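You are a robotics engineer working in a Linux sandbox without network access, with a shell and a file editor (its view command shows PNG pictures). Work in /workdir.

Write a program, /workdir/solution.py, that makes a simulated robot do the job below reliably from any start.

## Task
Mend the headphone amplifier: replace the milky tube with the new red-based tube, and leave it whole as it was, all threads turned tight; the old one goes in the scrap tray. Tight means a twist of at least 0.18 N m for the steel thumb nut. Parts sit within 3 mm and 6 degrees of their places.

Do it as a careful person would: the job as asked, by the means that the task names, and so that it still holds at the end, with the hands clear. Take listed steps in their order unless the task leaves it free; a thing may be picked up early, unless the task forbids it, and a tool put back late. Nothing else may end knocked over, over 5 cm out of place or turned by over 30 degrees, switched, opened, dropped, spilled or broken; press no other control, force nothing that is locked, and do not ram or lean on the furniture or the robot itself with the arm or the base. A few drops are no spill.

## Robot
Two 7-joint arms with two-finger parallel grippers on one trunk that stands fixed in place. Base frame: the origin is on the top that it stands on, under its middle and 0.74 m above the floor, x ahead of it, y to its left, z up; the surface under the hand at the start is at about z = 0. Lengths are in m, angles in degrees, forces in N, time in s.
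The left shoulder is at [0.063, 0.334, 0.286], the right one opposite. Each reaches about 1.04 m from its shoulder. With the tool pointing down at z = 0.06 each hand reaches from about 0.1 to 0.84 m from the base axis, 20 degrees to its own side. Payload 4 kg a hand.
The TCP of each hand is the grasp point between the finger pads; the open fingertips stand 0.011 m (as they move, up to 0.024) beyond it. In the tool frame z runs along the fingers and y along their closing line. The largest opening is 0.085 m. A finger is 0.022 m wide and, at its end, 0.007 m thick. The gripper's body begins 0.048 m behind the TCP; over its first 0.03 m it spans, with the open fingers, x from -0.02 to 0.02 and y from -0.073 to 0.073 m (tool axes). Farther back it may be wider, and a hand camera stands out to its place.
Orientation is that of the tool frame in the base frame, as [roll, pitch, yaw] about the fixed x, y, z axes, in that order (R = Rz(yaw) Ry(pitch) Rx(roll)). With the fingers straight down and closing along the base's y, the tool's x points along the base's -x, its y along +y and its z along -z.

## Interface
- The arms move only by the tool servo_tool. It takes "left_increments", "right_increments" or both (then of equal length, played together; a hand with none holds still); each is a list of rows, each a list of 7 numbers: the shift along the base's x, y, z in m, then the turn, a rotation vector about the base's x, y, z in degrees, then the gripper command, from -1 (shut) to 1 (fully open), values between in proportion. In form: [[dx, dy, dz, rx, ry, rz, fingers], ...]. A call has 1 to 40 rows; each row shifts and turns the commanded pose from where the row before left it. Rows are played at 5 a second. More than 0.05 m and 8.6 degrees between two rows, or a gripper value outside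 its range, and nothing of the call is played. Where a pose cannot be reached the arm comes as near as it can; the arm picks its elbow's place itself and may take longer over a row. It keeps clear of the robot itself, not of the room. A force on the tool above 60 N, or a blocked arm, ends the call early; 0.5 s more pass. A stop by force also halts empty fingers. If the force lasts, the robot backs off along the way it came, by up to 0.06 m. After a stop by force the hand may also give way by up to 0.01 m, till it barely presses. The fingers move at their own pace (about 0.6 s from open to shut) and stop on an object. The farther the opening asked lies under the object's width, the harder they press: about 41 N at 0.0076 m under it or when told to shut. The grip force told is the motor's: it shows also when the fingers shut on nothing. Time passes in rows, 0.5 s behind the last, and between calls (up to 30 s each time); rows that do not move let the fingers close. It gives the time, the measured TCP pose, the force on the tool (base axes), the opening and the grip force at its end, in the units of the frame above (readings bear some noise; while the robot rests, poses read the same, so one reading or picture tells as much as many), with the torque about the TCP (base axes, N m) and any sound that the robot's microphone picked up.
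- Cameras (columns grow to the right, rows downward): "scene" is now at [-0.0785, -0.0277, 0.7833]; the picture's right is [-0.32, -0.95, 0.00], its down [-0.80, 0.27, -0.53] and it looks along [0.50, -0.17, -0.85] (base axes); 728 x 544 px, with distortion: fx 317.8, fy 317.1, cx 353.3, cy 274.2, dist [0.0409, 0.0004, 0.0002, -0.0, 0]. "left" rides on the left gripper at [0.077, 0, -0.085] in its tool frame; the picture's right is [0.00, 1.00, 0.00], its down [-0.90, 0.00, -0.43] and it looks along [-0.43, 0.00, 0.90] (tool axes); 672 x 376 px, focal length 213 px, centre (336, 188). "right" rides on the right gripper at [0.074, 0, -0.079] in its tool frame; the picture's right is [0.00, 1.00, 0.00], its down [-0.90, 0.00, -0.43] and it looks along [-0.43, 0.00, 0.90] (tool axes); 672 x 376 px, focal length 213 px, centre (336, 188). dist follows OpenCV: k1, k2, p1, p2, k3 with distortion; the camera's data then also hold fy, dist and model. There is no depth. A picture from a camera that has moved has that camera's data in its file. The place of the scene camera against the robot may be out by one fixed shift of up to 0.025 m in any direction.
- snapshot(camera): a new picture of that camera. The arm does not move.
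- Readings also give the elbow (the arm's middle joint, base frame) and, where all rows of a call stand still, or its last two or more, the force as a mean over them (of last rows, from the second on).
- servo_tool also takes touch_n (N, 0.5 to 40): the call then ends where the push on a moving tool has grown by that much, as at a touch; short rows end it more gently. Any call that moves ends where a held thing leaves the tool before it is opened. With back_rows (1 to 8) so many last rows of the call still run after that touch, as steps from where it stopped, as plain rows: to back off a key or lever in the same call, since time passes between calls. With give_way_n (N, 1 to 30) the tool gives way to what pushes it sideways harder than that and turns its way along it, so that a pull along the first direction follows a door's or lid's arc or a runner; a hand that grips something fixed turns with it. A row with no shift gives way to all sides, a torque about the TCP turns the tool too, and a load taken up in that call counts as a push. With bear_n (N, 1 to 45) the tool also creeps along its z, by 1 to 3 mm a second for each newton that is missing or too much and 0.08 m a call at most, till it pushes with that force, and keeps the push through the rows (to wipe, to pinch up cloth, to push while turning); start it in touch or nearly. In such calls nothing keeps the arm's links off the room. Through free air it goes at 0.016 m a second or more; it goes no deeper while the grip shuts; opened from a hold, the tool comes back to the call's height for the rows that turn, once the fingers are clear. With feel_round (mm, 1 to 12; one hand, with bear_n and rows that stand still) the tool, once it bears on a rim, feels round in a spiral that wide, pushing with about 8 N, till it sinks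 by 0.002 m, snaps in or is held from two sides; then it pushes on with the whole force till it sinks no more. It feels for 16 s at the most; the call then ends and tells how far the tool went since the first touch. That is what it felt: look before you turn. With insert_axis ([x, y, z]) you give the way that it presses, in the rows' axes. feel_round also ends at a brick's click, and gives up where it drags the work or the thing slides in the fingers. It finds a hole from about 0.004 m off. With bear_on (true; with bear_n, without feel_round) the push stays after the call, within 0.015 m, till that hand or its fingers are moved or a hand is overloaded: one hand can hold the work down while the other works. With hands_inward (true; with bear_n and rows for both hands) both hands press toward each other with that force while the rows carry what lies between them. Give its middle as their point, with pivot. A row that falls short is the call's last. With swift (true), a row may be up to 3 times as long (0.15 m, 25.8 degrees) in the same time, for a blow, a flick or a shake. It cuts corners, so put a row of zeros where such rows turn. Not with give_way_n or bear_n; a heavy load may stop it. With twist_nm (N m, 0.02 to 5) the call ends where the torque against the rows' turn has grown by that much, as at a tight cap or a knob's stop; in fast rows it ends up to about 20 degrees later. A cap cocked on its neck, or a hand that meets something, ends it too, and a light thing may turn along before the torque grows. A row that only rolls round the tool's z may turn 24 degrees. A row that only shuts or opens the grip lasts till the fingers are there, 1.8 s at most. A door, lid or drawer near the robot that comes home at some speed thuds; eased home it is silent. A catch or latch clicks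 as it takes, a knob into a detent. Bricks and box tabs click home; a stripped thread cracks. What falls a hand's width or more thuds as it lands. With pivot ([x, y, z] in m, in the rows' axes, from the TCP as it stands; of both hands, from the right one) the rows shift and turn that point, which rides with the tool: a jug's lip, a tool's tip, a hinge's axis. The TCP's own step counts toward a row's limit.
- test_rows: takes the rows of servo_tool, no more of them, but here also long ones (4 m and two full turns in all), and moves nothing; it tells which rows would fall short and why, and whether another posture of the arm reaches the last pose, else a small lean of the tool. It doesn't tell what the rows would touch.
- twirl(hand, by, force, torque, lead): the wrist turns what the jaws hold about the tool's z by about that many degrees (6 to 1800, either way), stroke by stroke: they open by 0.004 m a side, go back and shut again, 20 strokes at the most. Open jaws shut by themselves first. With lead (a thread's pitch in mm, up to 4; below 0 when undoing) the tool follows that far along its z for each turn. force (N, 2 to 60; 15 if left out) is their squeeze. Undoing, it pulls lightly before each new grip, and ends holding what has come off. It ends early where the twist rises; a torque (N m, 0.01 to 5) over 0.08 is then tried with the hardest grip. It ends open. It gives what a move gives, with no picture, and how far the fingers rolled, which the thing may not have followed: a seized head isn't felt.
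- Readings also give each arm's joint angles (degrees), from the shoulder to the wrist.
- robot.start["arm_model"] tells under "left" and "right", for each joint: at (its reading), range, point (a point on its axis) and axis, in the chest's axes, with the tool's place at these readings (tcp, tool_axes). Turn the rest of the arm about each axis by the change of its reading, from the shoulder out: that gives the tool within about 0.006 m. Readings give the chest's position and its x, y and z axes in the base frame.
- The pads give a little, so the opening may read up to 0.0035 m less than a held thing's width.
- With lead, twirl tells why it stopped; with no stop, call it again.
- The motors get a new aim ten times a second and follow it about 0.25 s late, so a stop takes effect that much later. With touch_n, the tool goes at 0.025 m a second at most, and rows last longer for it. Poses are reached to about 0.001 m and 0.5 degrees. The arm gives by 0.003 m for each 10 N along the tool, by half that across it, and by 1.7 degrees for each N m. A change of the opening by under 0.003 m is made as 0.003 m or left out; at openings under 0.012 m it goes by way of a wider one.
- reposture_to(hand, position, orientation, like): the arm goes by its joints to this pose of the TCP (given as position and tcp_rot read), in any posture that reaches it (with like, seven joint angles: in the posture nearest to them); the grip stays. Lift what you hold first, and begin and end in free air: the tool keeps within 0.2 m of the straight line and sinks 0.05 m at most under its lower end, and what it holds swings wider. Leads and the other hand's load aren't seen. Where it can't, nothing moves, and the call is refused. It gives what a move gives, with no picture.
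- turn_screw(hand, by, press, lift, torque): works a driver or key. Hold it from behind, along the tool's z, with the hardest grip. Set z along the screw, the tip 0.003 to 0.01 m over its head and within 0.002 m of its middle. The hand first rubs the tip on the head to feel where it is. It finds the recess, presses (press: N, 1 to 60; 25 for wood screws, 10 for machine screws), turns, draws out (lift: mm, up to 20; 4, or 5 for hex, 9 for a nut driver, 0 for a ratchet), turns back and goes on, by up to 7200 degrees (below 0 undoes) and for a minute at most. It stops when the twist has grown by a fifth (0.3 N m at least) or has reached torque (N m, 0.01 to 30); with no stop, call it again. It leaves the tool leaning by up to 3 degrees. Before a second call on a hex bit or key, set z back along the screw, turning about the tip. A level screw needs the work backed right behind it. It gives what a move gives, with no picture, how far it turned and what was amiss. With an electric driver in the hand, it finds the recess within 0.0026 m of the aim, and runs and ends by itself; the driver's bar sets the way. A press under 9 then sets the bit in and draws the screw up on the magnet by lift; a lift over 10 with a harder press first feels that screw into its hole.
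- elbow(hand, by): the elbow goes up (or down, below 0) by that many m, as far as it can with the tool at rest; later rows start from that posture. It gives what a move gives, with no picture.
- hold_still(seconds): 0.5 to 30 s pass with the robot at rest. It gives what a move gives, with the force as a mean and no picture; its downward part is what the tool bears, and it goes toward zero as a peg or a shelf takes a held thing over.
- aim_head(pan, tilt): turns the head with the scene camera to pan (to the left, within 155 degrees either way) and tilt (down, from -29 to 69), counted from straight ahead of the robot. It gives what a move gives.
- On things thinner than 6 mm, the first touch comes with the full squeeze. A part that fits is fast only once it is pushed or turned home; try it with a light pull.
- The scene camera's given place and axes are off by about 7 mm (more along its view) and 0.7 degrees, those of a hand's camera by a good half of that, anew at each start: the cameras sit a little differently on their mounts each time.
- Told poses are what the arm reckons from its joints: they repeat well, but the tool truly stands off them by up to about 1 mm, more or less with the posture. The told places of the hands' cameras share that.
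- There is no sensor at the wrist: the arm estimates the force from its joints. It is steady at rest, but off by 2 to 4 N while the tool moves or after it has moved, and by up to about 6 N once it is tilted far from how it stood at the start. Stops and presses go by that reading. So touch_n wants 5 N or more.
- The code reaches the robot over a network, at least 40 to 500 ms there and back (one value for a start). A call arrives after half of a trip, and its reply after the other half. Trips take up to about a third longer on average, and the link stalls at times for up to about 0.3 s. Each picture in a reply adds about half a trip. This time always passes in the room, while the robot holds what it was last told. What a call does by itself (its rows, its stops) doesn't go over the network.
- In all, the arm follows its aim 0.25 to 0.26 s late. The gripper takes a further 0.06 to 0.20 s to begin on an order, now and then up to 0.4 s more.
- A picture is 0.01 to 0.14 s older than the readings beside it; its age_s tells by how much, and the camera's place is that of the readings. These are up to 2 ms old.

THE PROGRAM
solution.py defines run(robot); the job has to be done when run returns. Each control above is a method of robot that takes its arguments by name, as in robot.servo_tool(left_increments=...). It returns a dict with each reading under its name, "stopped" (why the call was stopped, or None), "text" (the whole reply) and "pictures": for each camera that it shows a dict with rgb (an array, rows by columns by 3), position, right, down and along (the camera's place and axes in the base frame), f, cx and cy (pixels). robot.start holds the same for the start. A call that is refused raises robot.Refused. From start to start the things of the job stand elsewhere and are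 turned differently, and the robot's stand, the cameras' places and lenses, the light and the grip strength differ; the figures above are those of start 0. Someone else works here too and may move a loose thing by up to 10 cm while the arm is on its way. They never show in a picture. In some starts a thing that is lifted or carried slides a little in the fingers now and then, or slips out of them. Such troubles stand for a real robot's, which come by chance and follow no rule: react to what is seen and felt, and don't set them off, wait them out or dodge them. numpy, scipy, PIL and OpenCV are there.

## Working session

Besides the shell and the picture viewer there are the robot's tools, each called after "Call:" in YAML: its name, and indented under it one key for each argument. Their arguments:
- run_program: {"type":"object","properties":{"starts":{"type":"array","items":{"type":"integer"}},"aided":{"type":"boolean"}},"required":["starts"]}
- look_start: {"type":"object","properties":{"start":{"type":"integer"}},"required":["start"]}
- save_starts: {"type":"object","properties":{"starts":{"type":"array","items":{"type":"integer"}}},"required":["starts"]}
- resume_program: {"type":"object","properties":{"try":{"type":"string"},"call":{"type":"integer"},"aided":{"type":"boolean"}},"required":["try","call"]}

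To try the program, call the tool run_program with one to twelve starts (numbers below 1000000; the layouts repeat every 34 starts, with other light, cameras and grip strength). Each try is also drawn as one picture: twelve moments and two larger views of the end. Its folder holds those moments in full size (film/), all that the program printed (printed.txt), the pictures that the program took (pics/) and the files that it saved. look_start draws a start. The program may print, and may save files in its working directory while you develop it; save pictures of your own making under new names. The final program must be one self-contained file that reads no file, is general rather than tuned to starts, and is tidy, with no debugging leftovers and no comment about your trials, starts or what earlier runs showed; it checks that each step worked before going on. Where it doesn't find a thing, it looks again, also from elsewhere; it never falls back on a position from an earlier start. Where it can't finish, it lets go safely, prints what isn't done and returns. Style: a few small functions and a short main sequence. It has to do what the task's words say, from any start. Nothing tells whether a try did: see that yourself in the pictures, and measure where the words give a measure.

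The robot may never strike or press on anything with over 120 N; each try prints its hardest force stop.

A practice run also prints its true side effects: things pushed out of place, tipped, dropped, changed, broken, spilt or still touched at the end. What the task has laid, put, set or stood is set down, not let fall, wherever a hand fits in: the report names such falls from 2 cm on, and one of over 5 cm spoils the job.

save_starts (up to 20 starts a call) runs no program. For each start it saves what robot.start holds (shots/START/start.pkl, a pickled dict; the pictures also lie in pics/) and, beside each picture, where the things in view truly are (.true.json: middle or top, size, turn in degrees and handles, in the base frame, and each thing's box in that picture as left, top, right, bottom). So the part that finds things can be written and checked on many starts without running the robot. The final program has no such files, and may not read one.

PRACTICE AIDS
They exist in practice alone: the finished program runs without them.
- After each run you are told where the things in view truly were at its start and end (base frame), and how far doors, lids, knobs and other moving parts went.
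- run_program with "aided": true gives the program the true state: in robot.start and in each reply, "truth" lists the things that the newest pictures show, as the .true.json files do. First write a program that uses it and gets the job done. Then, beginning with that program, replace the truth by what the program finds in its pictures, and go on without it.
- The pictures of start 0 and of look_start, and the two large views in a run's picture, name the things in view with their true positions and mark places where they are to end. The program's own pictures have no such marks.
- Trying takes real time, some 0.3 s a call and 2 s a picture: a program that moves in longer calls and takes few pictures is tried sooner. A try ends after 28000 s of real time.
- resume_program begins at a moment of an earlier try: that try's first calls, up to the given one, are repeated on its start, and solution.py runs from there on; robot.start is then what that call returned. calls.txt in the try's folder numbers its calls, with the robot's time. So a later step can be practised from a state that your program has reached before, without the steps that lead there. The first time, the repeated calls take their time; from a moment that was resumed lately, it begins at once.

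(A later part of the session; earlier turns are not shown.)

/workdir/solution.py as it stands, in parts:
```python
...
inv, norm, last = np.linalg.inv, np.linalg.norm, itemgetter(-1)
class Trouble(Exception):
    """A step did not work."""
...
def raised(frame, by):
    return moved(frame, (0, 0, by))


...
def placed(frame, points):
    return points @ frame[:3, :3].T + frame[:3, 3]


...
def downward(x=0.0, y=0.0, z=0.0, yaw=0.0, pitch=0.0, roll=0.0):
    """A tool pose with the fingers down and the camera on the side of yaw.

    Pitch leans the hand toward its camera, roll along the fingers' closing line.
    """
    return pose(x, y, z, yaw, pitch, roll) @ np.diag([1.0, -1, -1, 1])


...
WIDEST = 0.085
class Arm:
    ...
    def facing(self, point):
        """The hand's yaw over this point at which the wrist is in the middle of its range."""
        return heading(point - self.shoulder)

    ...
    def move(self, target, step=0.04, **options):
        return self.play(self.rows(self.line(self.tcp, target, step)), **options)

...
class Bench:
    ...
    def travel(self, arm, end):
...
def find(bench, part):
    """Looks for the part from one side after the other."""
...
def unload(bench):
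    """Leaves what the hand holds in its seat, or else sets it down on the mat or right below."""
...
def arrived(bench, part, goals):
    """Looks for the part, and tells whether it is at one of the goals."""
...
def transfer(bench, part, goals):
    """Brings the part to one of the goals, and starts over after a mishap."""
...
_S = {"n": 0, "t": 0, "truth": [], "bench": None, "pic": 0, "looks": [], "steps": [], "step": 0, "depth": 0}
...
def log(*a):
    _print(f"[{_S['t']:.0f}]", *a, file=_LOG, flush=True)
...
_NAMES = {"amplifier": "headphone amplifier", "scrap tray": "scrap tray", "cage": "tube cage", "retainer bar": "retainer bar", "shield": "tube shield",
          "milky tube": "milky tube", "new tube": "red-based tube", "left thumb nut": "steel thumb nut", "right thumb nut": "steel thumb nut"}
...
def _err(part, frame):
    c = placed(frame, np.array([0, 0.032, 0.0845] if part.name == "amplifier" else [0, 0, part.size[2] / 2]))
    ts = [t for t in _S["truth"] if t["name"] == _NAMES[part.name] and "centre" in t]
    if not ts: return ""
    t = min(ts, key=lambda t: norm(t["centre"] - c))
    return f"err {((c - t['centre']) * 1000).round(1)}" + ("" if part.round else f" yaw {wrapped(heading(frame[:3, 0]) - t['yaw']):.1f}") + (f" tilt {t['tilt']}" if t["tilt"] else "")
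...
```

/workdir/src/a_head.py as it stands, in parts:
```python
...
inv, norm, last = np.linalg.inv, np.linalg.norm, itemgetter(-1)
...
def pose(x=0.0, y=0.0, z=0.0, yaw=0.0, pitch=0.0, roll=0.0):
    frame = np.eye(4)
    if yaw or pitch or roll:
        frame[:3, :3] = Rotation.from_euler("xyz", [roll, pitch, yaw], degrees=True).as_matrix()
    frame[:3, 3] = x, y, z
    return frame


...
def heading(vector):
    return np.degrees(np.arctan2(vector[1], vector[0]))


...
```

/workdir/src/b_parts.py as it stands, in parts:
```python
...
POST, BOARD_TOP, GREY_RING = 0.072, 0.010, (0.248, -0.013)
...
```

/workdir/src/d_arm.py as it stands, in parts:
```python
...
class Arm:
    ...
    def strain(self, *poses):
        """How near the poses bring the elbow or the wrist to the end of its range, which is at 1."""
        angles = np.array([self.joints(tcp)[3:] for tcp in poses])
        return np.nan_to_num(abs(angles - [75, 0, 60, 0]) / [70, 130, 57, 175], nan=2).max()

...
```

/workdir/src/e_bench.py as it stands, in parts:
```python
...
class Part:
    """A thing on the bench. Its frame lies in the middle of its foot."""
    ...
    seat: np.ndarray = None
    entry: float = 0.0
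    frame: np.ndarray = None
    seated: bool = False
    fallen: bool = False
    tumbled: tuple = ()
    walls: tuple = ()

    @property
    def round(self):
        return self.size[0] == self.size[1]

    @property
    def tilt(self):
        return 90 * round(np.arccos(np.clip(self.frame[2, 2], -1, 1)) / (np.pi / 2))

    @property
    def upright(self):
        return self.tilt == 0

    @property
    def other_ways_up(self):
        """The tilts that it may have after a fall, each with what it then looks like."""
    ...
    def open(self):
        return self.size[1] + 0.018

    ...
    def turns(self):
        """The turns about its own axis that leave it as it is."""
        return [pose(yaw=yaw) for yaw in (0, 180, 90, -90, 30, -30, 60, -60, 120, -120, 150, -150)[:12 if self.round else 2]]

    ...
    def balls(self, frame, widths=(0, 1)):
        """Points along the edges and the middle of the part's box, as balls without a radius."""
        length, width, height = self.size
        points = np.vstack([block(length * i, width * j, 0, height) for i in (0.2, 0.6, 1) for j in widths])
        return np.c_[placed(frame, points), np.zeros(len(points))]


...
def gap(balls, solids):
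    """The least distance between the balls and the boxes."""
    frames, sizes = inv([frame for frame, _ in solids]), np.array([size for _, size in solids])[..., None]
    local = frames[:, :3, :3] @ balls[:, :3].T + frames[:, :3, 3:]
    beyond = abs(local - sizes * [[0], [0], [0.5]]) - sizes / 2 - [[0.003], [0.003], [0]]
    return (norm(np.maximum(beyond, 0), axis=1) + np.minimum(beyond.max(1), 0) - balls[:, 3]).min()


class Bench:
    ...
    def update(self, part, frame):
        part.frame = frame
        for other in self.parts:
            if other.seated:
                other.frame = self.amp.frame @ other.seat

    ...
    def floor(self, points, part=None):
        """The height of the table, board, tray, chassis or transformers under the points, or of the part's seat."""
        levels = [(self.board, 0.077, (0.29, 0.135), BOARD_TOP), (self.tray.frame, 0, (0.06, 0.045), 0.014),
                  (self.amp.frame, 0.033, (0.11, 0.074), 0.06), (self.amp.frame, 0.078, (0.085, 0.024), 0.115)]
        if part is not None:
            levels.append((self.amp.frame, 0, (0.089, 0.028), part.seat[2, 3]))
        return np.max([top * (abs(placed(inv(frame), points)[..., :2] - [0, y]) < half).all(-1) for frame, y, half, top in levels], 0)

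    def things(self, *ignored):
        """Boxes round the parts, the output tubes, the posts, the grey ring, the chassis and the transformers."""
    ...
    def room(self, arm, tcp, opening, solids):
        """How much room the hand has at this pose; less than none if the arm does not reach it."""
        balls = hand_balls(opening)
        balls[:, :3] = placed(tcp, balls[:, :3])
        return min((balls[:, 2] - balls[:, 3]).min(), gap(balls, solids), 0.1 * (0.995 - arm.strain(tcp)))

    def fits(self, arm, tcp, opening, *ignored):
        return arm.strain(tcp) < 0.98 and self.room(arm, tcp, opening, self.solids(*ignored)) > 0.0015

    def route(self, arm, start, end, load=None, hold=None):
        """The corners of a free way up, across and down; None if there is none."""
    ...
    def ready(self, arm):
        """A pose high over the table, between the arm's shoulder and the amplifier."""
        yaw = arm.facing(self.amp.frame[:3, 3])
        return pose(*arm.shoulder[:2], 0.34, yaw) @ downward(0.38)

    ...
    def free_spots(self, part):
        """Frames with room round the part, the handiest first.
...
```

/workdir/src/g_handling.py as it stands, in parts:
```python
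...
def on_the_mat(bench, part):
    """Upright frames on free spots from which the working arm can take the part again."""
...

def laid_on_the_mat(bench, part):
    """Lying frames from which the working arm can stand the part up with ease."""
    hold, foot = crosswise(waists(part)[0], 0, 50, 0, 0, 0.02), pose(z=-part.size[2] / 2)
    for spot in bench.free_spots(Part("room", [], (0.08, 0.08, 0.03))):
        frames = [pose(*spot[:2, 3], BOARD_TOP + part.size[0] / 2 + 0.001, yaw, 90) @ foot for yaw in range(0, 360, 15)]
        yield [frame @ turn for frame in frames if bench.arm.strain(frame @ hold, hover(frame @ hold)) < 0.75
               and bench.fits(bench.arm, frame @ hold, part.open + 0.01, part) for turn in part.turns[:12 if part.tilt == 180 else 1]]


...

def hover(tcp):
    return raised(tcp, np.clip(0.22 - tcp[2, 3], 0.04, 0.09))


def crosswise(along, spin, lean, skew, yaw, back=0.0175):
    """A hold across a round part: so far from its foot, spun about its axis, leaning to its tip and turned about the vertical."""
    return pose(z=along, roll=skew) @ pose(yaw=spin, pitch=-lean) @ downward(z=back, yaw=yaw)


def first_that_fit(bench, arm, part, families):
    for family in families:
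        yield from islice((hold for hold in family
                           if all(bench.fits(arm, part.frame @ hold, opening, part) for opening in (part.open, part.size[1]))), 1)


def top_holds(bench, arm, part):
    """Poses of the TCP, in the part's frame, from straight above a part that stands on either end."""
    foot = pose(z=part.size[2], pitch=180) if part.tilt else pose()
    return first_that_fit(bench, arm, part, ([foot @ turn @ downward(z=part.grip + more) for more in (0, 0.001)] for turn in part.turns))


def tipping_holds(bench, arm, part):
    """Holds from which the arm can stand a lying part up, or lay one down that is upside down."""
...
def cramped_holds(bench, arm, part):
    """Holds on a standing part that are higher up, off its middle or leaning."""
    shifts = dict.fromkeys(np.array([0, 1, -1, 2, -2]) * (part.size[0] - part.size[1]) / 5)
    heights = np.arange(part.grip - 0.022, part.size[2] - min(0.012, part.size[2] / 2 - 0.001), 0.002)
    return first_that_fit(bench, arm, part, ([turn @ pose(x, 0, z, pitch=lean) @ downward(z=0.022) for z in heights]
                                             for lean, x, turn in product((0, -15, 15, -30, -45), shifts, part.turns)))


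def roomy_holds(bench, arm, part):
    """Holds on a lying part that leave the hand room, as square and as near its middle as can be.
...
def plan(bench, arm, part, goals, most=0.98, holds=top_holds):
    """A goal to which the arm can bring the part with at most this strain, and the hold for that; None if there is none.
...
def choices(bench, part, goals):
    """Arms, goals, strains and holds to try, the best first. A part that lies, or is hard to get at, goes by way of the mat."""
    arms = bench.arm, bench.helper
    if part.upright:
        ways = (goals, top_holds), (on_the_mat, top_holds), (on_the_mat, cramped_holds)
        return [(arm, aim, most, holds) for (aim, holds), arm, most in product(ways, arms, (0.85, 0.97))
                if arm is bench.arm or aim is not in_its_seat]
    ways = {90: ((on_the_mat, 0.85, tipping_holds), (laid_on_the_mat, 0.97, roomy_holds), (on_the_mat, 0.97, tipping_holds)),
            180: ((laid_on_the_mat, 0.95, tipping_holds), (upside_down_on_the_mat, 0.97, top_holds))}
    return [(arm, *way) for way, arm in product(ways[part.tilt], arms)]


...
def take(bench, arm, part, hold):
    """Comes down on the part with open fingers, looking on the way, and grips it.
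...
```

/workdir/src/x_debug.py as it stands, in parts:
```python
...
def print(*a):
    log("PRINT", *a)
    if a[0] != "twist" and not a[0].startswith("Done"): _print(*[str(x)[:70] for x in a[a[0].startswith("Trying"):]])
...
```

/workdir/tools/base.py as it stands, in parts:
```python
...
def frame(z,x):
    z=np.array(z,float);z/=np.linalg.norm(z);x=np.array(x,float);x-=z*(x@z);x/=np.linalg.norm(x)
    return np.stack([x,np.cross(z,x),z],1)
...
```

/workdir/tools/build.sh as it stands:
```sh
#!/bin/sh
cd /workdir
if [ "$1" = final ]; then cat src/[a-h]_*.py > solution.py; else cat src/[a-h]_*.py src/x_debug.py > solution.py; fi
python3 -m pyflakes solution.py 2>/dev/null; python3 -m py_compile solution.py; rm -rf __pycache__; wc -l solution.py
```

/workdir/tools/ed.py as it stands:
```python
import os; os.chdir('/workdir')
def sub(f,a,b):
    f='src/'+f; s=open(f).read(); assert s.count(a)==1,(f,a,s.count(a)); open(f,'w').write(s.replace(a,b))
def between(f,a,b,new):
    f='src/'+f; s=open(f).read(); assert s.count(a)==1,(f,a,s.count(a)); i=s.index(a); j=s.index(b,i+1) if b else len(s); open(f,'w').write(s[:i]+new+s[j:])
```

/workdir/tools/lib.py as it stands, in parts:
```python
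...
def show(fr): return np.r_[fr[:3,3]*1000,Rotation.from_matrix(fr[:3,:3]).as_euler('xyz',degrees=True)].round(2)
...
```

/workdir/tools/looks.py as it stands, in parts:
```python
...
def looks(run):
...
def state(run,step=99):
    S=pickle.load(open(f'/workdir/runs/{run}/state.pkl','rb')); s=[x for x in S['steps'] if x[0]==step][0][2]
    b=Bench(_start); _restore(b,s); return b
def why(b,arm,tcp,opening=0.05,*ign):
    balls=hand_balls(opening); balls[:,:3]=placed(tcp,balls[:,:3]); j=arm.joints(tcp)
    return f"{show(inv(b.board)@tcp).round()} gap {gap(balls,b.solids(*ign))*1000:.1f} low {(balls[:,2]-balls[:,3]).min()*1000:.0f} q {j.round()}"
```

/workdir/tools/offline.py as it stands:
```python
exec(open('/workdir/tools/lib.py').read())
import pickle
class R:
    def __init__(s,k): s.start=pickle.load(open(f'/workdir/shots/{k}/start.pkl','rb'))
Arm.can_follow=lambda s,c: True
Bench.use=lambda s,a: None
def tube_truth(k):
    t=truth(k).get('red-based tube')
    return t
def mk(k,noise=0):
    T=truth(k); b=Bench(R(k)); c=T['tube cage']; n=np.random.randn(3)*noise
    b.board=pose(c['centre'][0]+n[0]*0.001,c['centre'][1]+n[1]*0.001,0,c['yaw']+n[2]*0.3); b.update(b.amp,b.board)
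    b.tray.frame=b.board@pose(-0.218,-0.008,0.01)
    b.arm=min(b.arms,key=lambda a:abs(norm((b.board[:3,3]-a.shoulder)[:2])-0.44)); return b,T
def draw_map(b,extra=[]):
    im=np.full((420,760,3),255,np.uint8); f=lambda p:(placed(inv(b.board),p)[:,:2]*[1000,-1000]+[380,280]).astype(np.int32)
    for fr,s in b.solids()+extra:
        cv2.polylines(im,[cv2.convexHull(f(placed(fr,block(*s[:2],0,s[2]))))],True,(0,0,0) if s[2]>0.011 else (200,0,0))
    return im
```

```bash
cd /workdir && cat > /tmp/e.py <<'E'
exec(open('/workdir/tools/ed.py').read())
between('g_handling.py','def laid_on_the_mat(bench, part):','def hover(','''def lying_on_the_mat(bench, part, turns=12):
    """Lying frames on roomy spots, in all directions."""
    for spot in bench.free_spots(Part("room", [], (0.08, 0.08, 0.03))):
        yield [pose(*spot[:2, 3], BOARD_TOP + part.size[0] / 2 + 0.001, yaw, 90) @ pose(z=-part.size[2] / 2) @ turn
               for yaw in range(0, 360, 15) for turn in part.turns[:turns]]


def handy_for_tipping(bench, part):
    """Frames in which the part lies, or is upside down, as it is now, and the working arm can tip it with ease."""
    if part.tilt == 90:
        hold, groups = crosswise(waists(part)[0], 0, 50, 0, 0, 0.02), lying_on_the_mat(bench, part, 1)
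    else:
        hold, groups = crosswise(part.size[2] - waists(part)[0], 0, 130, 0, 0, 0.02), (
            spot @ part.foot @ part.turns for spot in bench.free_spots(part))
    for frames in groups:
        yield [frame for frame in frames if bench.arm.strain(frame @ hold, hover(frame @ hold)) < 0.75
               and bench.fits(bench.arm, frame @ hold, part.open + 0.01, part)]


def waists(part):
    """How far from its foot a round part is taken in order to tip it up, and where else if there is no room."""
    return list(dict.fromkeys(max(share * part.size[2], 0.014) for share in (0.65, 0.28)))


''')
sub('g_handling.py','''    foot = pose(z=part.size[2], pitch=180) if part.tilt else pose()
    return first_that_fit(bench, arm, part, ([foot @ turn''','''    return first_that_fit(bench, arm, part, ([part.foot @ turn''')
sub('g_handling.py','([turn @ pose(x, 0, z, pitch=lean)','([part.foot @ turn @ pose(x, 0, z, pitch=lean)')
sub('g_handling.py','''(laid_on_the_mat, 0.97, roomy_holds), (on_the_mat, 0.97, tipping_holds)),
            180: ((laid_on_the_mat, 0.95, tipping_holds), (upside_down_on_the_mat, 0.97, top_holds))}''','''(handy_for_tipping, 0.97, roomy_holds), (on_the_mat, 0.97, tipping_holds)),
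            180: ((lying_on_the_mat, 0.95, tipping_holds), (handy_for_tipping, 0.97, top_holds), (handy_for_tipping, 0.97, cramped_holds))}''')
sub('e_bench.py','''    @property
    def other_ways_up(self):''','''    @property
    def foot(self):
        """The frame, in its own, of the end that it stands on."""
        return pose(z=self.size[2], pitch=180) if self.tilt == 180 else pose()

    @property
    def other_ways_up(self):''')
E
python3 /tmp/e.py; tools/build.sh
cat > /tmp/t14.py <<'E'
exec(open('/workdir/tools/looks.py').read())
import time
from multiprocessing import Pool
def one(a):
    run,k=a; rng=np.random.default_rng(k); b=state(run,5); b.busy=None; p=b.nuts[k%2]; p.seated=False; p.fallen=True
    tilt=(180,180,90)[k//2%3]
    spot=b.free_spots(p)[0]
    while True:
        xy=np.linspace(p.seat[:2,3],(inv(b.board)@spot)[:2,3],50)[rng.integers(50)]+rng.normal(0,0.02,2)
        p.frame=b.board@pose(*xy,0.01+p.size[0 if tilt==90 else 2]/2,rng.uniform(0,360),tilt)@pose(z=-p.size[2]/2)
        if gap(p.balls(p.frame),b.things(p))>-0.002 and b.floor(p.frame[:3,3])==0.01: break
    t=time.time(); res=[]; g=round(gap(p.balls(p.frame),b.things(p))*1000)
    while not p.upright and len(res)<6:
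        for arm,aim,*how in choices(b,p,on_the_mat):
            if f:=plan(b,arm,p,aim,*how): res.append(arm.side[0]+':'+aim.__name__[:5]+':'+how[1].__name__[:4]); p.frame=f[0]; break
        else: res.append(None); break
        if p.tilt==90: p.frame=pose(*p.frame[:3,3],heading(p.frame[:3,2]),90)
    print(run,tilt,(xy*1000).round(),g,res,round(time.time()-t),flush=True)
if __name__=='__main__':
    with Pool(2) as P: P.map(one,[(f'052_start{s}',k+6*s) for s in (0,1,2,3,4,10) for k in range(6)],1)
E
export OMP_NUM_THREADS=1; time timeout 575 python3 /tmp/t14.py
```

```text
1459 solution.py
052_start0 180 [-159.   99.] 32 ['r:handy:top_', 'r:lying:tipp', 'r:handy:room', 'l:on_th:tipp'] 28
052_start0 180 [179.  39.] 37 ['r:lying:tipp', 'r:handy:room', 'r:handy:room', 'l:on_th:tipp'] 51
052_start0 180 [178.  66.] 47 ['r:lying:tipp', 'r:handy:room', 'l:on_th:tipp'] 24
052_start0 180 [-164.   75.] 12 ['r:handy:top_', 'r:lying:tipp', 'r:handy:room', 'r:handy:room', 'l:on_th:tipp'] 53
052_start0 90 [-147.  107.] 22 ['r:handy:room', 'l:on_th:tipp'] 28
052_start0 90 [175.  42.] 42 ['r:handy:room', 'l:on_th:tipp'] 27
052_start1 180 [-189.   90.] 25 ['r:lying:tipp', 'l:handy:room', 'l:on_th:tipp'] 23
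052_start1 180 [177. -25.] 31 ['l:handy:cram', 'l:lying:tipp', None] 42
052_start1 180 [-222.   98.] 31 ['l:lying:tipp', None] 47
052_start1 180 [185. -27.] 19 ['l:lying:tipp', None] 26
052_start1 90 [-221.  120.] 22 ['l:handy:room', 'l:on_th:tipp'] 19
052_start1 90 [144. -48.] 17 [None] 36
052_start2 180 [155.  49.] 25 ['r:lying:tipp', 'r:handy:room', 'r:handy:room', 'r:handy:room', 'r:handy:room', 'r:handy:room'] 75
052_start2 180 [184. 122.] 54 ['l:lying:tipp', 'r:handy:room', 'r:handy:room', 'r:handy:room', 'r:handy:room', 'r:handy:room'] 95
052_start2 180 [269.  79.] 0 [None] 2
052_start2 90 [157.  24.] 29 ['l:on_th:tipp'] 4
052_start2 180 [203.  71.] 47 ['r:lying:tipp', 'r:handy:room', 'r:handy:room', 'r:handy:room', 'r:handy:room', 'r:handy:room'] 106
052_start3 180 [-183.  103.] 41 ['r:lying:tipp', 'l:handy:room', 'l:on_th:tipp'] 30
052_start3 180 [153.  -4.] 23 ['l:handy:cram', 'l:lying:tipp', None] 46
052_start2 90 [225.  76.] 14 ['r:handy:room', 'r:handy:room', 'r:handy:room', 'r:handy:room', 'r:handy:room', 'r:handy:room'] 141
052_start3 180 [134. -42.] 3 [None] 1
052_start3 90 [-130.  127.] 17 ['l:handy:room', 'l:on_th:tipp'] 30
052_start3 180 [-136.  118.] 8 ['l:handy:top_', 'l:lying:tipp', 'r:handy:room', 'l:on_th:tipp'] 43
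052_start4 180 [-130.   52.] 1 [None] 1
052_start3 90 [158. -17.] 30 ['l:handy:room', 'l:on_th:tipp'] 34
052_start4 180 [170.  25.] 36 ['r:lying:tipp', 'r:handy:room', 'l:on_th:tipp'] 28
real	9m35.026s
user	0m1.151s
sys	0m0.236s
```

```bash
cd /workdir && cat > /tmp/t15.py <<'E'
exec(open('/workdir/tools/looks.py').read())
b=state('052_start2',5); b.busy=None; arm=b.arm; p=b.nuts[1]; p.seated=False; p.fallen=True
print(show(b.board).round(),[ (q.name,show(inv(b.board)@q.frame)[:2].round()) for q in b.parts if not q.seated])
p.frame=b.board@pose(0.225,0.076,0.023,20,90)@pose(z=-0.0075)
G=[g for g in islice(handy_for_tipping(b,p),8)]; print([len(g) for g in G])
p.frame=[g for g in G if g][0][0]; print(show(inv(b.board)@p.frame).round())
H=list(tipping_holds(b,arm,p)); print(len(H))
for h in H[:6]: print(why(b,arm,p.frame@h,p.open,p),round(arm.strain(p.frame@h,hover(p.frame@h)),2),b.route(arm,b.ready(arm),p.frame@h) is not None)
n=0;O=[]
for g in on_the_mat(b,p):
    for f in g:
        for h in H[:6]:
            if b.fits(arm,f@h,p.open,p): O.append((round(arm.strain(f@h,hover(f@h)),2),why(b,arm,f@h,p.open,p), b.route(arm,hover(f@h),b.ready(arm)) is not None, b.route(arm,p.frame@h,f@h,p,h) is not None))
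    n+=1
print(n,len(O)); 
for o in sorted(O)[:12]: print(o)
E
python3 /tmp/t15.py
```

```text
[232. 250.   0.   0.   0. -90.] [('scrap tray', array([-218.,   -8.])), ('left thumb nut', array([266.,  55.])), ('right thumb nut', array([72.,  0.])), ('new tube', array([262., 174.]))]
[1, 2, 0, 2, 0, 0, 0, 0]
[175. 168.  24.  90.  90.   0.]
7
[ 175.  143.   37. -180.   40.  -90.] gap 3.9 low 14 q [ 74.  48.   0. 112.  81.  39.  33.] 0.62 True
[175. 143.  37. 180. -40.  90.] gap 3.9 low 14 q [  74.   48.    0.  112.   81.   39. -147.] 0.84 True
[ 175.  145.   38. -180.   32.  -90.] gap 4.0 low 14 q [ 69.  45.   0. 109.  68.  32.  49.] 0.53 True
[175. 145.  38. 180. -32.  90.] gap 4.0 low 14 q [  69.   45.    0.  109.   68.   32. -131.] 0.75 True
[175. 141.  35. 180. -48.  90.] gap 3.0 low 13 q [  78.   52.    0.  113.   87.   47. -159.] 0.91 True
[178. 143.  41. 168.  31. -96.] gap 2.5 low 12 q [ 67.  43.   0. 118.  96.  26.  18.] 0.74 True
27 27
(np.float64(0.33), '[ 255.  109.   37. -180.   42. -150.] gap 3.2 low 14 q [71. 56.  0. 88. 33. 70. 29.]', True, True)
(np.float64(0.4), '[ 229.  105.   37.  180.   42. -120.] gap 3.7 low 14 q [ 78.  51.   0. 103.  52.  54.  31.]', True, True)
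(np.float64(0.4), '[ 229.  120.   37.  180.   42. -120.] gap 3.7 low 14 q [ 76.  51.   0. 102.  53.  54.  32.]', True, True)
(np.float64(0.43), '[ 244.  120.   37.  180.   42. -120.] gap 3.7 low 14 q [ 76.  51.   0. 105.  54.  53.  30.]', True, True)
(np.float64(0.44), '[ 244.  105.   37.  180.   42. -120.] gap 3.7 low 14 q [ 77.  50.   0. 106.  53.  53.  29.]', True, True)
(np.float64(0.47), '[ 259.  120.   37.  180.   42. -120.] gap 3.7 low 14 q [ 75.  50.   0. 108.  56.  51.  28.]', True, True)
(np.float64(0.49), '[ 259.  105.   37.  180.   42. -120.] gap 3.7 low 14 q [ 77.  50.   0. 109.  55.  52.  27.]', True, True)
(np.float64(0.65), '[175. 164.  37. 180.  42. -90.] gap 3.7 low 14 q [ 72.  49.   0. 111.  84.  40.  31.]', True, True)
(np.float64(0.67), '[190. 164.  37. 180.  42. -90.] gap 3.3 low 14 q [ 72.  48.   0. 114.  88.  39.  27.]', True, True)
(np.float64(0.76), '[ 66. 175.  37. 180.  42.  -0.] gap 2.0 low 14 q [ 41.  51.   0. 103. -99.  31. -40.]', True, True)
(np.float64(0.77), '[ 81. 175.  37. 180.  42.  -0.] gap 2.0 low 14 q [ 40.  51.   0. 105. -99.  31. -37.]', True, True)
(np.float64(0.81), '[209. 175.  37. 180.  42. 180.] gap 2.0 low 14 q [59. 72.  0. 47. 20. 98. 27.]', True, True)
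```

```bash
cd /workdir && cat > /tmp/t15.py <<'E'
exec(open('/workdir/tools/looks.py').read())
b=state('052_start2',5); b.busy=None; arm=b.arm; p=b.nuts[1]; p.seated=False; p.fallen=True
p.frame=b.board@pose(0.225,0.076,0.023,20,90)@pose(z=-0.0075)
for i in range(2):
    f=plan(b,arm,p,handy_for_tipping,0.97,roomy_holds); p.frame=f[0]; print('handy',show(inv(b.board)@p.frame).round(),why(b,arm,f[0]@f[1],p.open,p))
    H=list(tipping_holds(b,arm,p)); print(len(H))
    for h in H[:6]: print(why(b,arm,p.frame@h,p.open,p),round(arm.strain(p.frame@h,hover(p.frame@h)),2),b.route(arm,b.ready(arm),p.frame@h) is not None)
    print(plan(b,arm,p,on_the_mat,0.85,tipping_holds) is not None)
p=b.nuts[0]; b.nuts[1].seated=True; b.update(b.amp,b.amp.frame); p.fallen=True
p.frame=b.board@pose(0.225,0.076,0.023,20,90)@pose(z=-0.0075)
for i in range(2):
    f=plan(b,arm,p,handy_for_tipping,0.97,roomy_holds); p.frame=f[0]; print('handy',show(inv(b.board)@p.frame).round(),why(b,arm,f[0]@f[1],p.open,p))
    H=list(tipping_holds(b,arm,p)); print(len(H))
    for h in H[:6]: print(why(b,arm,p.frame@h,p.open,p),round(arm.strain(p.frame@h,hover(p.frame@h)),2),b.route(arm,b.ready(arm),p.frame@h) is not None)
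    print(plan(b,arm,p,on_the_mat,0.85,tipping_holds) is not None)
E
python3 /tmp/t15.py
```

```text
handy [175. 168.  24.  90.  90.   0.] [ 175.  157.   41. -180.  -13.   90.] gap 8.2 low 18 q [ 57.  43.   0.  99.  20.  32. -73.]
7
[ 175.  143.   37. -180.   40.  -90.] gap 3.9 low 14 q [ 74.  48.   0. 112.  81.  39.  33.] 0.62 True
[175. 143.  37. 180. -40.  90.] gap 3.9 low 14 q [  74.   48.    0.  112.   81.   39. -147.] 0.84 True
[ 175.  145.   38. -180.   32.  -90.] gap 4.0 low 14 q [ 69.  45.   0. 109.  68.  32.  49.] 0.53 True
[175. 145.  38. 180. -32.  90.] gap 4.0 low 14 q [  69.   45.    0.  109.   68.   32. -131.] 0.75 True
[175. 141.  35. 180. -48.  90.] gap 3.0 low 13 q [  78.   52.    0.  113.   87.   47. -159.] 0.91 True
[178. 143.  41. 168.  31. -96.] gap 2.5 low 12 q [ 67.  43.   0. 118.  96.  26.  18.] 0.74 True
False
handy [190.  92.  24.  90.  90.   0.] [ 190.   79.   41. -180.  -18.   90.] gap 7.2 low 17 q [  68.   39.    0.  112.   39.   27. -102.]
8
[ 190.   68.   37. -180.   40.  -90.] gap 3.9 low 14 q [ 84.  46.   0. 117.  77.  41.  25.] 0.61 True
[190.  68.  37. 180. -40.  90.] gap 3.9 low 14 q [  84.   46.    0.  117.   77.   41. -155.] 0.89 True
[ 190.   70.   38. -180.   32.  -90.] gap 4.0 low 14 q [ 79.  43.   0. 116.  69.  34.  39.] 0.59 True
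[190.  70.  38. 180. -32.  90.] gap 4.0 low 14 q [  79.   43.    0.  116.   69.   34. -141.] 0.81 True
[190.  66.  35. 180. -48.  90.] gap 3.2 low 13 q [  89.   51.    0.  117.   81.   49. -165.] 0.94 True
[ 187.   68.   41. -168.   31.  -84.] gap 2.5 low 12 q [ 80.  46.   0. 107.  52.  44.  59.] 0.46 True
False
handy [175. 168.  24.  90.  90.   0.] [176. 156.  41. 177.  15. -91.] gap 6.3 low 16 q [ 57.  42.   0. 103.  25.  26. 101.]
7
[ 175.  143.   37. -180.   40.  -90.] gap 3.9 low 14 q [ 74.  48.   0. 112.  81.  39.  33.] 0.62 True
[175. 143.  37. 180. -40.  90.] gap 3.9 low 14 q [  74.   48.    0.  112.   81.   39. -147.] 0.84 True
[ 175.  145.   38. -180.   32.  -90.] gap 4.0 low 14 q [ 69.  45.   0. 109.  68.  32.  49.] 0.53 True
[175. 145.  38. 180. -32.  90.] gap 4.0 low 14 q [  69.   45.    0.  109.   68.   32. -131.] 0.75 True
[175. 141.  35. 180. -48.  90.] gap 3.0 low 13 q [  78.   52.    0.  113.   87.   47. -159.] 0.91 True
[178. 143.  41. 168.  31. -96.] gap 2.5 low 12 q [ 67.  43.   0. 118.  96.  26.  18.] 0.74 True
False
handy [239.  91.  24. 120.  90.   0.] [ 231.   79.   40. -179.   26. -120.] gap 5.8 low 16 q [ 72.  43.   0. 108.  39.  42.  46.]
9
[ 226.   70.   37. -180.   40. -120.] gap 3.9 low 14 q [ 81.  50.   0. 104.  48.  54.  30.] 0.42 True
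[ 226.   70.   37. -180.  -40.   60.] gap 3.9 low 14 q [  81.   50.    0.  104.   48.   54. -150.] 0.86 True
[ 227.   72.   38. -180.   32. -120.] gap 4.0 low 14 q [ 77.  46.   0. 107.  44.  47.  37.] 0.45 True
[ 227.   72.   38. -180.  -32.   60.] gap 4.0 low 14 q [  77.   46.    0.  107.   44.   47. -143.] 0.82 True
[ 225.   68.   35. -180.  -48.   60.] gap 3.2 low 13 q [  85.   55.    0.  101.   50.   61. -155.] 0.89 True
[ 224.   72.   41. -168.   31. -114.] gap 2.5 low 12 q [75. 49.  0. 97. 34. 58. 53.] 0.34 True
False
```

```bash
cd /workdir && cat > /tmp/e.py <<'E'
exec(open('/workdir/tools/ed.py').read())
between('g_handling.py','def handy_for_tipping(bench, part):','def waists(','''def handy_for_tipping(bench, part):
    """Frames in which the part lies, or is upside down, and the working arm can tip it with ease; none if that is so already."""
    def handy(frame):
        return bench.arm.strain(frame @ hold, hover(frame @ hold)) < 0.75 and bench.fits(bench.arm, frame @ hold, part.open + 0.01, part)

    if part.tilt == 90:
        hold, groups = crosswise(waists(part)[0], 0, 50, 0, 0, 0.02), lying_on_the_mat(bench, part, 1)
    else:
        hold, groups = crosswise(part.size[2] - waists(part)[0], 0, 130, 0, 0, 0.02), (
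            spot @ part.foot @ part.turns for spot in bench.free_spots(part))
    return [] if handy(part.frame) else (filter(handy, frames) for frames in groups)


''')
E
python3 /tmp/e.py; cat > /tmp/t15.py <<'E'
exec(open('/workdir/tools/looks.py').read())
b=state('052_start1',5); b.busy=None; arm=b.arm; p=b.nuts[0]; p.seated=False; p.fallen=True
print(show(b.board).round(),[ (q.name,show(inv(b.board)@q.frame)[:2].round()) for q in b.parts if not q.seated])
p.frame=b.board@pose(-0.222,0.098,0.0175,20,180)@pose(z=-0.0075)
f=plan(b,arm,p,lying_on_the_mat,0.95,tipping_holds); p.frame=f[0]; print('lying',show(inv(b.board)@p.frame).round(),why(b,arm,f[0]@f[1],p.open,p))
p.frame=pose(*p.frame[:3,3],heading(p.frame[:3,2]),90)
H=list(roomy_holds(b,arm,p)); print(len(H))
for h in H: print(why(b,arm,p.frame@h,p.open,p),round(arm.strain(p.frame@h,hover(p.frame@h)),2),b.route(arm,b.ready(arm),p.frame@h) is not None)
G=[list(g) for g in handy_for_tipping(b,p)]; print([len(g) for g in G])
print([ (inv(b.board)@s)[:2,3].round(3) for s in b.free_spots(Part("room", [], (0.08, 0.08, 0.03)))])
E
python3 /tmp/t15.py
```

```text
[ 182. -100.    0.    0.    0.  -90.] [('scrap tray', array([-218.,   -8.])), ('left thumb nut', array([-246.,  175.])), ('new tube', array([-172.,  147.]))]
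lying [-97. 167.  24.  90. -30.  15.] [-100.  177.   38.  180.  -40.  -75.] gap 4.7 low 15 q [ 30.  58.   0.  80. -28.  74. 151.]
8
[ -95.  163.   41. -178.  -10.  -95.] gap 4.1 low 18 q [ 44.  42.   0. 101. -11.  44. 150.] 0.85 True
[ -93.  162.   41. -170.    8.  106.] gap 4.3 low 14 q [ 48.  46.   0.  94.  -4.  53. -61.] 0.35 True
[-95. 164.  41. 175. -14. -74.] gap 4.2 low 16 q [ 43.  45.   0.  95. -12.  52. 130.] 0.74 True
[ -94.  164.   41. -172.   14.  107.] gap 4.1 low 14 q [ 44.  47.   0.  92. -10.  55. -53.] 0.32 True
[ -96.  165.   41. -178.  -10.  -95.] gap 4.0 low 18 q [ 44.  42.   0. 100. -11.  44. 149.] 0.85 True
[ -95.  163.   41. -177.    8.  105.] gap 4.8 low 18 q [ 46.  42.   0. 100.  -8.  44. -55.] 0.36 True
[-95. 165.  41. 174. -15. -74.] gap 5.1 low 15 q [ 43.  46.   0.  94. -12.  53. 130.] 0.74 True
[ -95.  165.   41. -174.   14.  106.] gap 5.3 low 15 q [ 43.  46.   0.  94. -11.  53. -51.] 0.31 True
[0, 0, 5, 0, 5, 0, 0, 0, 5, 0, 3, 2, 0, 2, 1, 1, 0, 0, 0, 0, 0, 0]
[array([0.19, 0.1 ]), array([0.19 , 0.085]), array([-0.02,  0.16]), array([0.175, 0.085]), array([-0.005,  0.16 ]), array([0.175, 0.1  ]), array([0.175, 0.115]), array([0.175, 0.13 ]), array([0.01, 0.16]), array([0.175, 0.07 ]), array([0.025, 0.16 ]), array([0.04, 0.16]), array([0.19, 0.07]), array([0.055, 0.16 ]), array([0.07, 0.16]), array([0.085, 0.16 ]), array([0.1 , 0.16]), array([0.115, 0.16 ]), array([0.13, 0.16]), array([0.16, 0.16]), array([0.145, 0.16 ]), array([0.175, 0.055])]
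```

```bash
cd /workdir && cat >> /tmp/t15.py <<'E'
print(plan(b,arm,p,handy_for_tipping,0.97,roomy_holds) is not None, plan(b,arm,p,on_the_mat,0.97,tipping_holds) is not None, plan(b,b.helper,p,on_the_mat,0.97,tipping_holds) is not None)
for g in G:
  for f in g[:2]:
    print(show(inv(b.board)@f).round()); 
    for h in H[1::2]: print('    ',why(b,arm,f@h,p.open,p),round(arm.strain(f@h,hover(f@h)),2))
  if g: break
E
python3 /tmp/t15.py | tail -11; export OMP_NUM_THREADS=1; (timeout 1500 python3 /tmp/t14.py > /tmp/t14.out 2>&1 &)
```

```text
False False False
[-20. 152.  24. -90.  90.   0.]
     [ -22.  159.   41. -174.    5.  -90.] gap -20.5 low 17 q [ 56.  41.   0. 104.   2.  28. 122.] 0.7
     [ -22.  158.   41. -173.   11.  -89.] gap -30.2 low 15 q [ 59.  40.   0. 108.  17.  22. 105.] 0.67
     [ -23.  159.   41. -170.    3.  -90.] gap -19.1 low 15 q [ 53.  40.   0. 107.  -8.  23. 134.] 0.76
     [-20. 148.  37. 180.  41. -90.] gap -52.2 low 14 q [ 81.  48.   0. 113.  77.  42.  29.] 0.6
[ -18.  153.   24. -105.   90.    0.]
     [ -21.  159.   41. -174.    5.  -75.] gap -20.5 low 17 q [ 57.  41.   0. 103.   7.  29. 102.] 0.59
     [ -21.  157.   41. -173.   11.  -74.] gap -30.2 low 15 q [ 61.  40.   0. 106.  21.  26.  85.] 0.6
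     [ -23.  158.   41. -170.    3.  -75.] gap -19.1 low 15 q [ 55.  40.   0. 108.  -0.  22. 110.] 0.67
     [-17. 148.  37. 180.  41. -75.] gap -53.4 low 14 q [ 81.  51.   0. 102.  58.  51.  36.] 0.45
```

```bash
sleep 560; cat /tmp/t14.out
```

```text
052_start0 180 [179.  39.] 37 ['r:lying:tipp', 'r:handy:room', 'r:on_th:tipp'] 53
052_start0 180 [-159.   99.] 32 ['r:handy:top_', 'r:lying:tipp', 'r:handy:room', 'r:on_th:tipp'] 63
052_start0 180 [-164.   75.] 12 ['r:handy:top_', 'r:lying:tipp', 'r:handy:room', 'l:on_th:tipp'] 28
052_start0 180 [178.  66.] 47 ['r:lying:tipp', 'r:handy:room', 'l:on_th:tipp'] 25
052_start0 90 [-147.  107.] 22 ['r:handy:room', 'l:on_th:tipp'] 27
052_start0 90 [175.  42.] 42 ['r:handy:room', 'l:on_th:tipp'] 28
052_start1 180 [-189.   90.] 25 ['r:lying:tipp', 'l:handy:room', 'l:on_th:tipp'] 22
052_start1 180 [177. -25.] 31 ['l:handy:cram', 'l:lying:tipp', 'l:handy:room', 'l:on_th:tipp'] 21
052_start1 180 [185. -27.] 19 ['l:lying:tipp', None] 33
052_start1 180 [-222.   98.] 31 ['l:lying:tipp', None] 43
052_start1 90 [-221.  120.] 22 ['l:handy:room', 'l:on_th:tipp'] 21
052_start1 90 [144. -48.] 17 [None] 42
052_start2 180 [155.  49.] 25 ['r:lying:tipp', 'r:handy:room', 'r:on_th:tipp'] 52
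052_start2 180 [184. 122.] 54 ['l:lying:tipp', 'r:handy:room', 'r:on_th:tipp'] 44
052_start2 180 [269.  79.] 0 [None] 2
052_start2 90 [157.  24.] 29 ['l:on_th:tipp'] 3
052_start2 180 [203.  71.] 47 ['r:lying:tipp', 'r:handy:room', 'r:on_th:tipp'] 44
052_start3 180 [-183.  103.] 41 ['r:lying:tipp', 'l:handy:room', 'l:on_th:tipp'] 29
052_start2 90 [225.  76.] 14 ['r:handy:room', 'r:on_th:tipp'] 57
052_start3 180 [153.  -4.] 23 ['l:handy:cram', 'l:lying:tipp', None] 40
052_start3 180 [134. -42.] 3 [None] 1
052_start3 180 [-136.  118.] 8 ['l:handy:top_', 'l:lying:tipp', None] 42
052_start3 90 [-130.  127.] 17 ['l:handy:room', 'l:on_th:tipp'] 30
052_start4 180 [-130.   52.] 1 [None] 2
052_start3 90 [158. -17.] 30 ['l:handy:room', 'l:on_th:tipp'] 32
052_start4 180 [-218.  111.] 0 ['r:lying:tipp', 'r:handy:room', 'l:on_th:tipp'] 25
052_start4 180 [223.  45.] 20 ['r:lying:tipp', 'r:handy:room', 'l:on_th:tipp'] 15
052_start4 180 [170.  25.] 36 ['r:lying:tipp', 'r:handy:room', 'r:on_th:tipp'] 54
052_start4 90 [-135.   63.] 10 ['r:handy:room', 'l:on_th:tipp'] 23
052_start4 90 [254.  62.] 42 ['r:handy:room', 'l:on_th:tipp'] 30
052_start10 180 [227.  68.] 37 ['r:lying:tipp', 'r:handy:room', 'r:on_th:tipp'] 30
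052_start10 180 [220.  27.] 3 [None] 4
052_start10 180 [205.  45.] 21 ['r:lying:tipp', 'r:handy:room', 'r:on_th:tipp'] 25
052_start10 180 [162.  64.] 33 ['l:lying:tipp', 'r:handy:room', 'r:on_th:tipp'] 46
052_start10 90 [278.  78.] 21 ['r:handy:room', 'r:on_th:tipp'] 37
```

```bash
cd /workdir && cat > /tmp/e.py <<'E'
exec(open('/workdir/tools/ed.py').read())
sub('g_handling.py','''(handy_for_tipping, 0.97, roomy_holds), (on_the_mat, 0.97, tipping_holds)),
''','''(handy_for_tipping, 0.97, roomy_holds),
                 (on_the_mat, 0.97, tipping_holds), (lying_on_the_mat, 0.97, roomy_holds)),
''')
E
python3 /tmp/e.py
cat > tools/drop_lab.py <<'E'


# ================================================================ drop experiments
_rng = np.random.default_rng()
def _truth_of(bench, part):
    twins = [t.frame[:3, 3] for t in bench.parts if t.shapes is part.shapes and t is not part]
    ts = [t for t in _S["truth"] if t["name"] == _NAMES[part.name] and "centre" in t and all(norm((t["centre"] - w)[:2]) > 0.015 for w in twins)]
    return ts[0] if ts else None
_locate = locate
def locate(bench, arm, part, radius=0.13):
    r = _locate(bench, arm, part, radius)
    if part.fallen:
        t = _truth_of(bench, part); log(f"   LOC #{_S['pic']}", part.name, r, part.tilt, "true", t and t["tilt"], _err(part, part.frame))
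    return r
def lab_drop(bench, part, lo, hi):
    arm = bench.arm
    goal, hold = plan(bench, arm, part, on_the_mat)
    take(bench, arm, part, hold)
    arm.move(raised(arm.tcp, 0.025), 0.004)
    seat = bench.amp.frame @ part.seat; way = (goal[:3, 3] - seat[:3, 3]) * [1, 1, 0]; far = norm(way); way /= far
    d = _rng.uniform(lo, max(far - hi, lo)); p = seat[:3, 3] + way * (d - 0.04)
    bench.travel(arm, downward(*p[:2], 0.195 + part.grip, arm.facing(p)))
    arm.load = None; part.fallen = True; part.frame = pose(*(p + way * 0.04)[:2], 0)
    g = 2 * arm.opening / WIDEST - 1; arm.opening = part.open
    row = [float(x) for x in way * 0.02] + [0, 0, 0]
    arm.reply = bench.robot.servo_tool(**{arm.side + "_increments": [row + [g]] + [row + [2 * part.open / WIDEST - 1]] * 4})
    bench.robot.hold_still(seconds=1)
    with suppress(Trouble): find(bench, part)
    t = _truth_of(bench, part)
    log("LAB dropped", part.name, round(d * 1000), "->", t and t["tilt"], t and (placed(inv(bench.board), np.array(t["centre"])) * 1000).round(), "seen as", part.tilt)
    if not (part.upright and arrived(bench, part, on_the_mat)): transfer(bench, part, on_the_mat)
    t = _truth_of(bench, part); log("LAB recovered", part.name, t and t["tilt"])
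def lab(bench, parts, n, lo, hi):
    parts = list(parts)
    for k in range(n):
        if parts:
            part = parts[k % len(parts)]
            try: lab_drop(bench, part, lo, hi)
            except (Trouble, TypeError) as e:
                log("LAB failed", part.name, e); parts.remove(part)
                with suppress(Trouble): unload(bench)
def open_the_amplifier(bench):
    bench.cage_spot, _ = plan(bench, bench.arm, bench.cage, on_the_mat) or (None, None)
    for part in bench.nuts: transfer(bench, part, on_the_mat)
    lab(bench, bench.nuts, 6, 0.015, 0.07)
    for part in (bench.cage, bench.bar, bench.shield): transfer(bench, part, on_the_mat)
    lab(bench, [bench.shield], 3, 0.06, 0.05)
    raise Trouble("lab over")
def print(*a): log("PRINT", *a)
E
tools/build.sh; cat tools/drop_lab.py >> solution.py; python3 -m py_compile solution.py
```

```text
1461 solution.py
```

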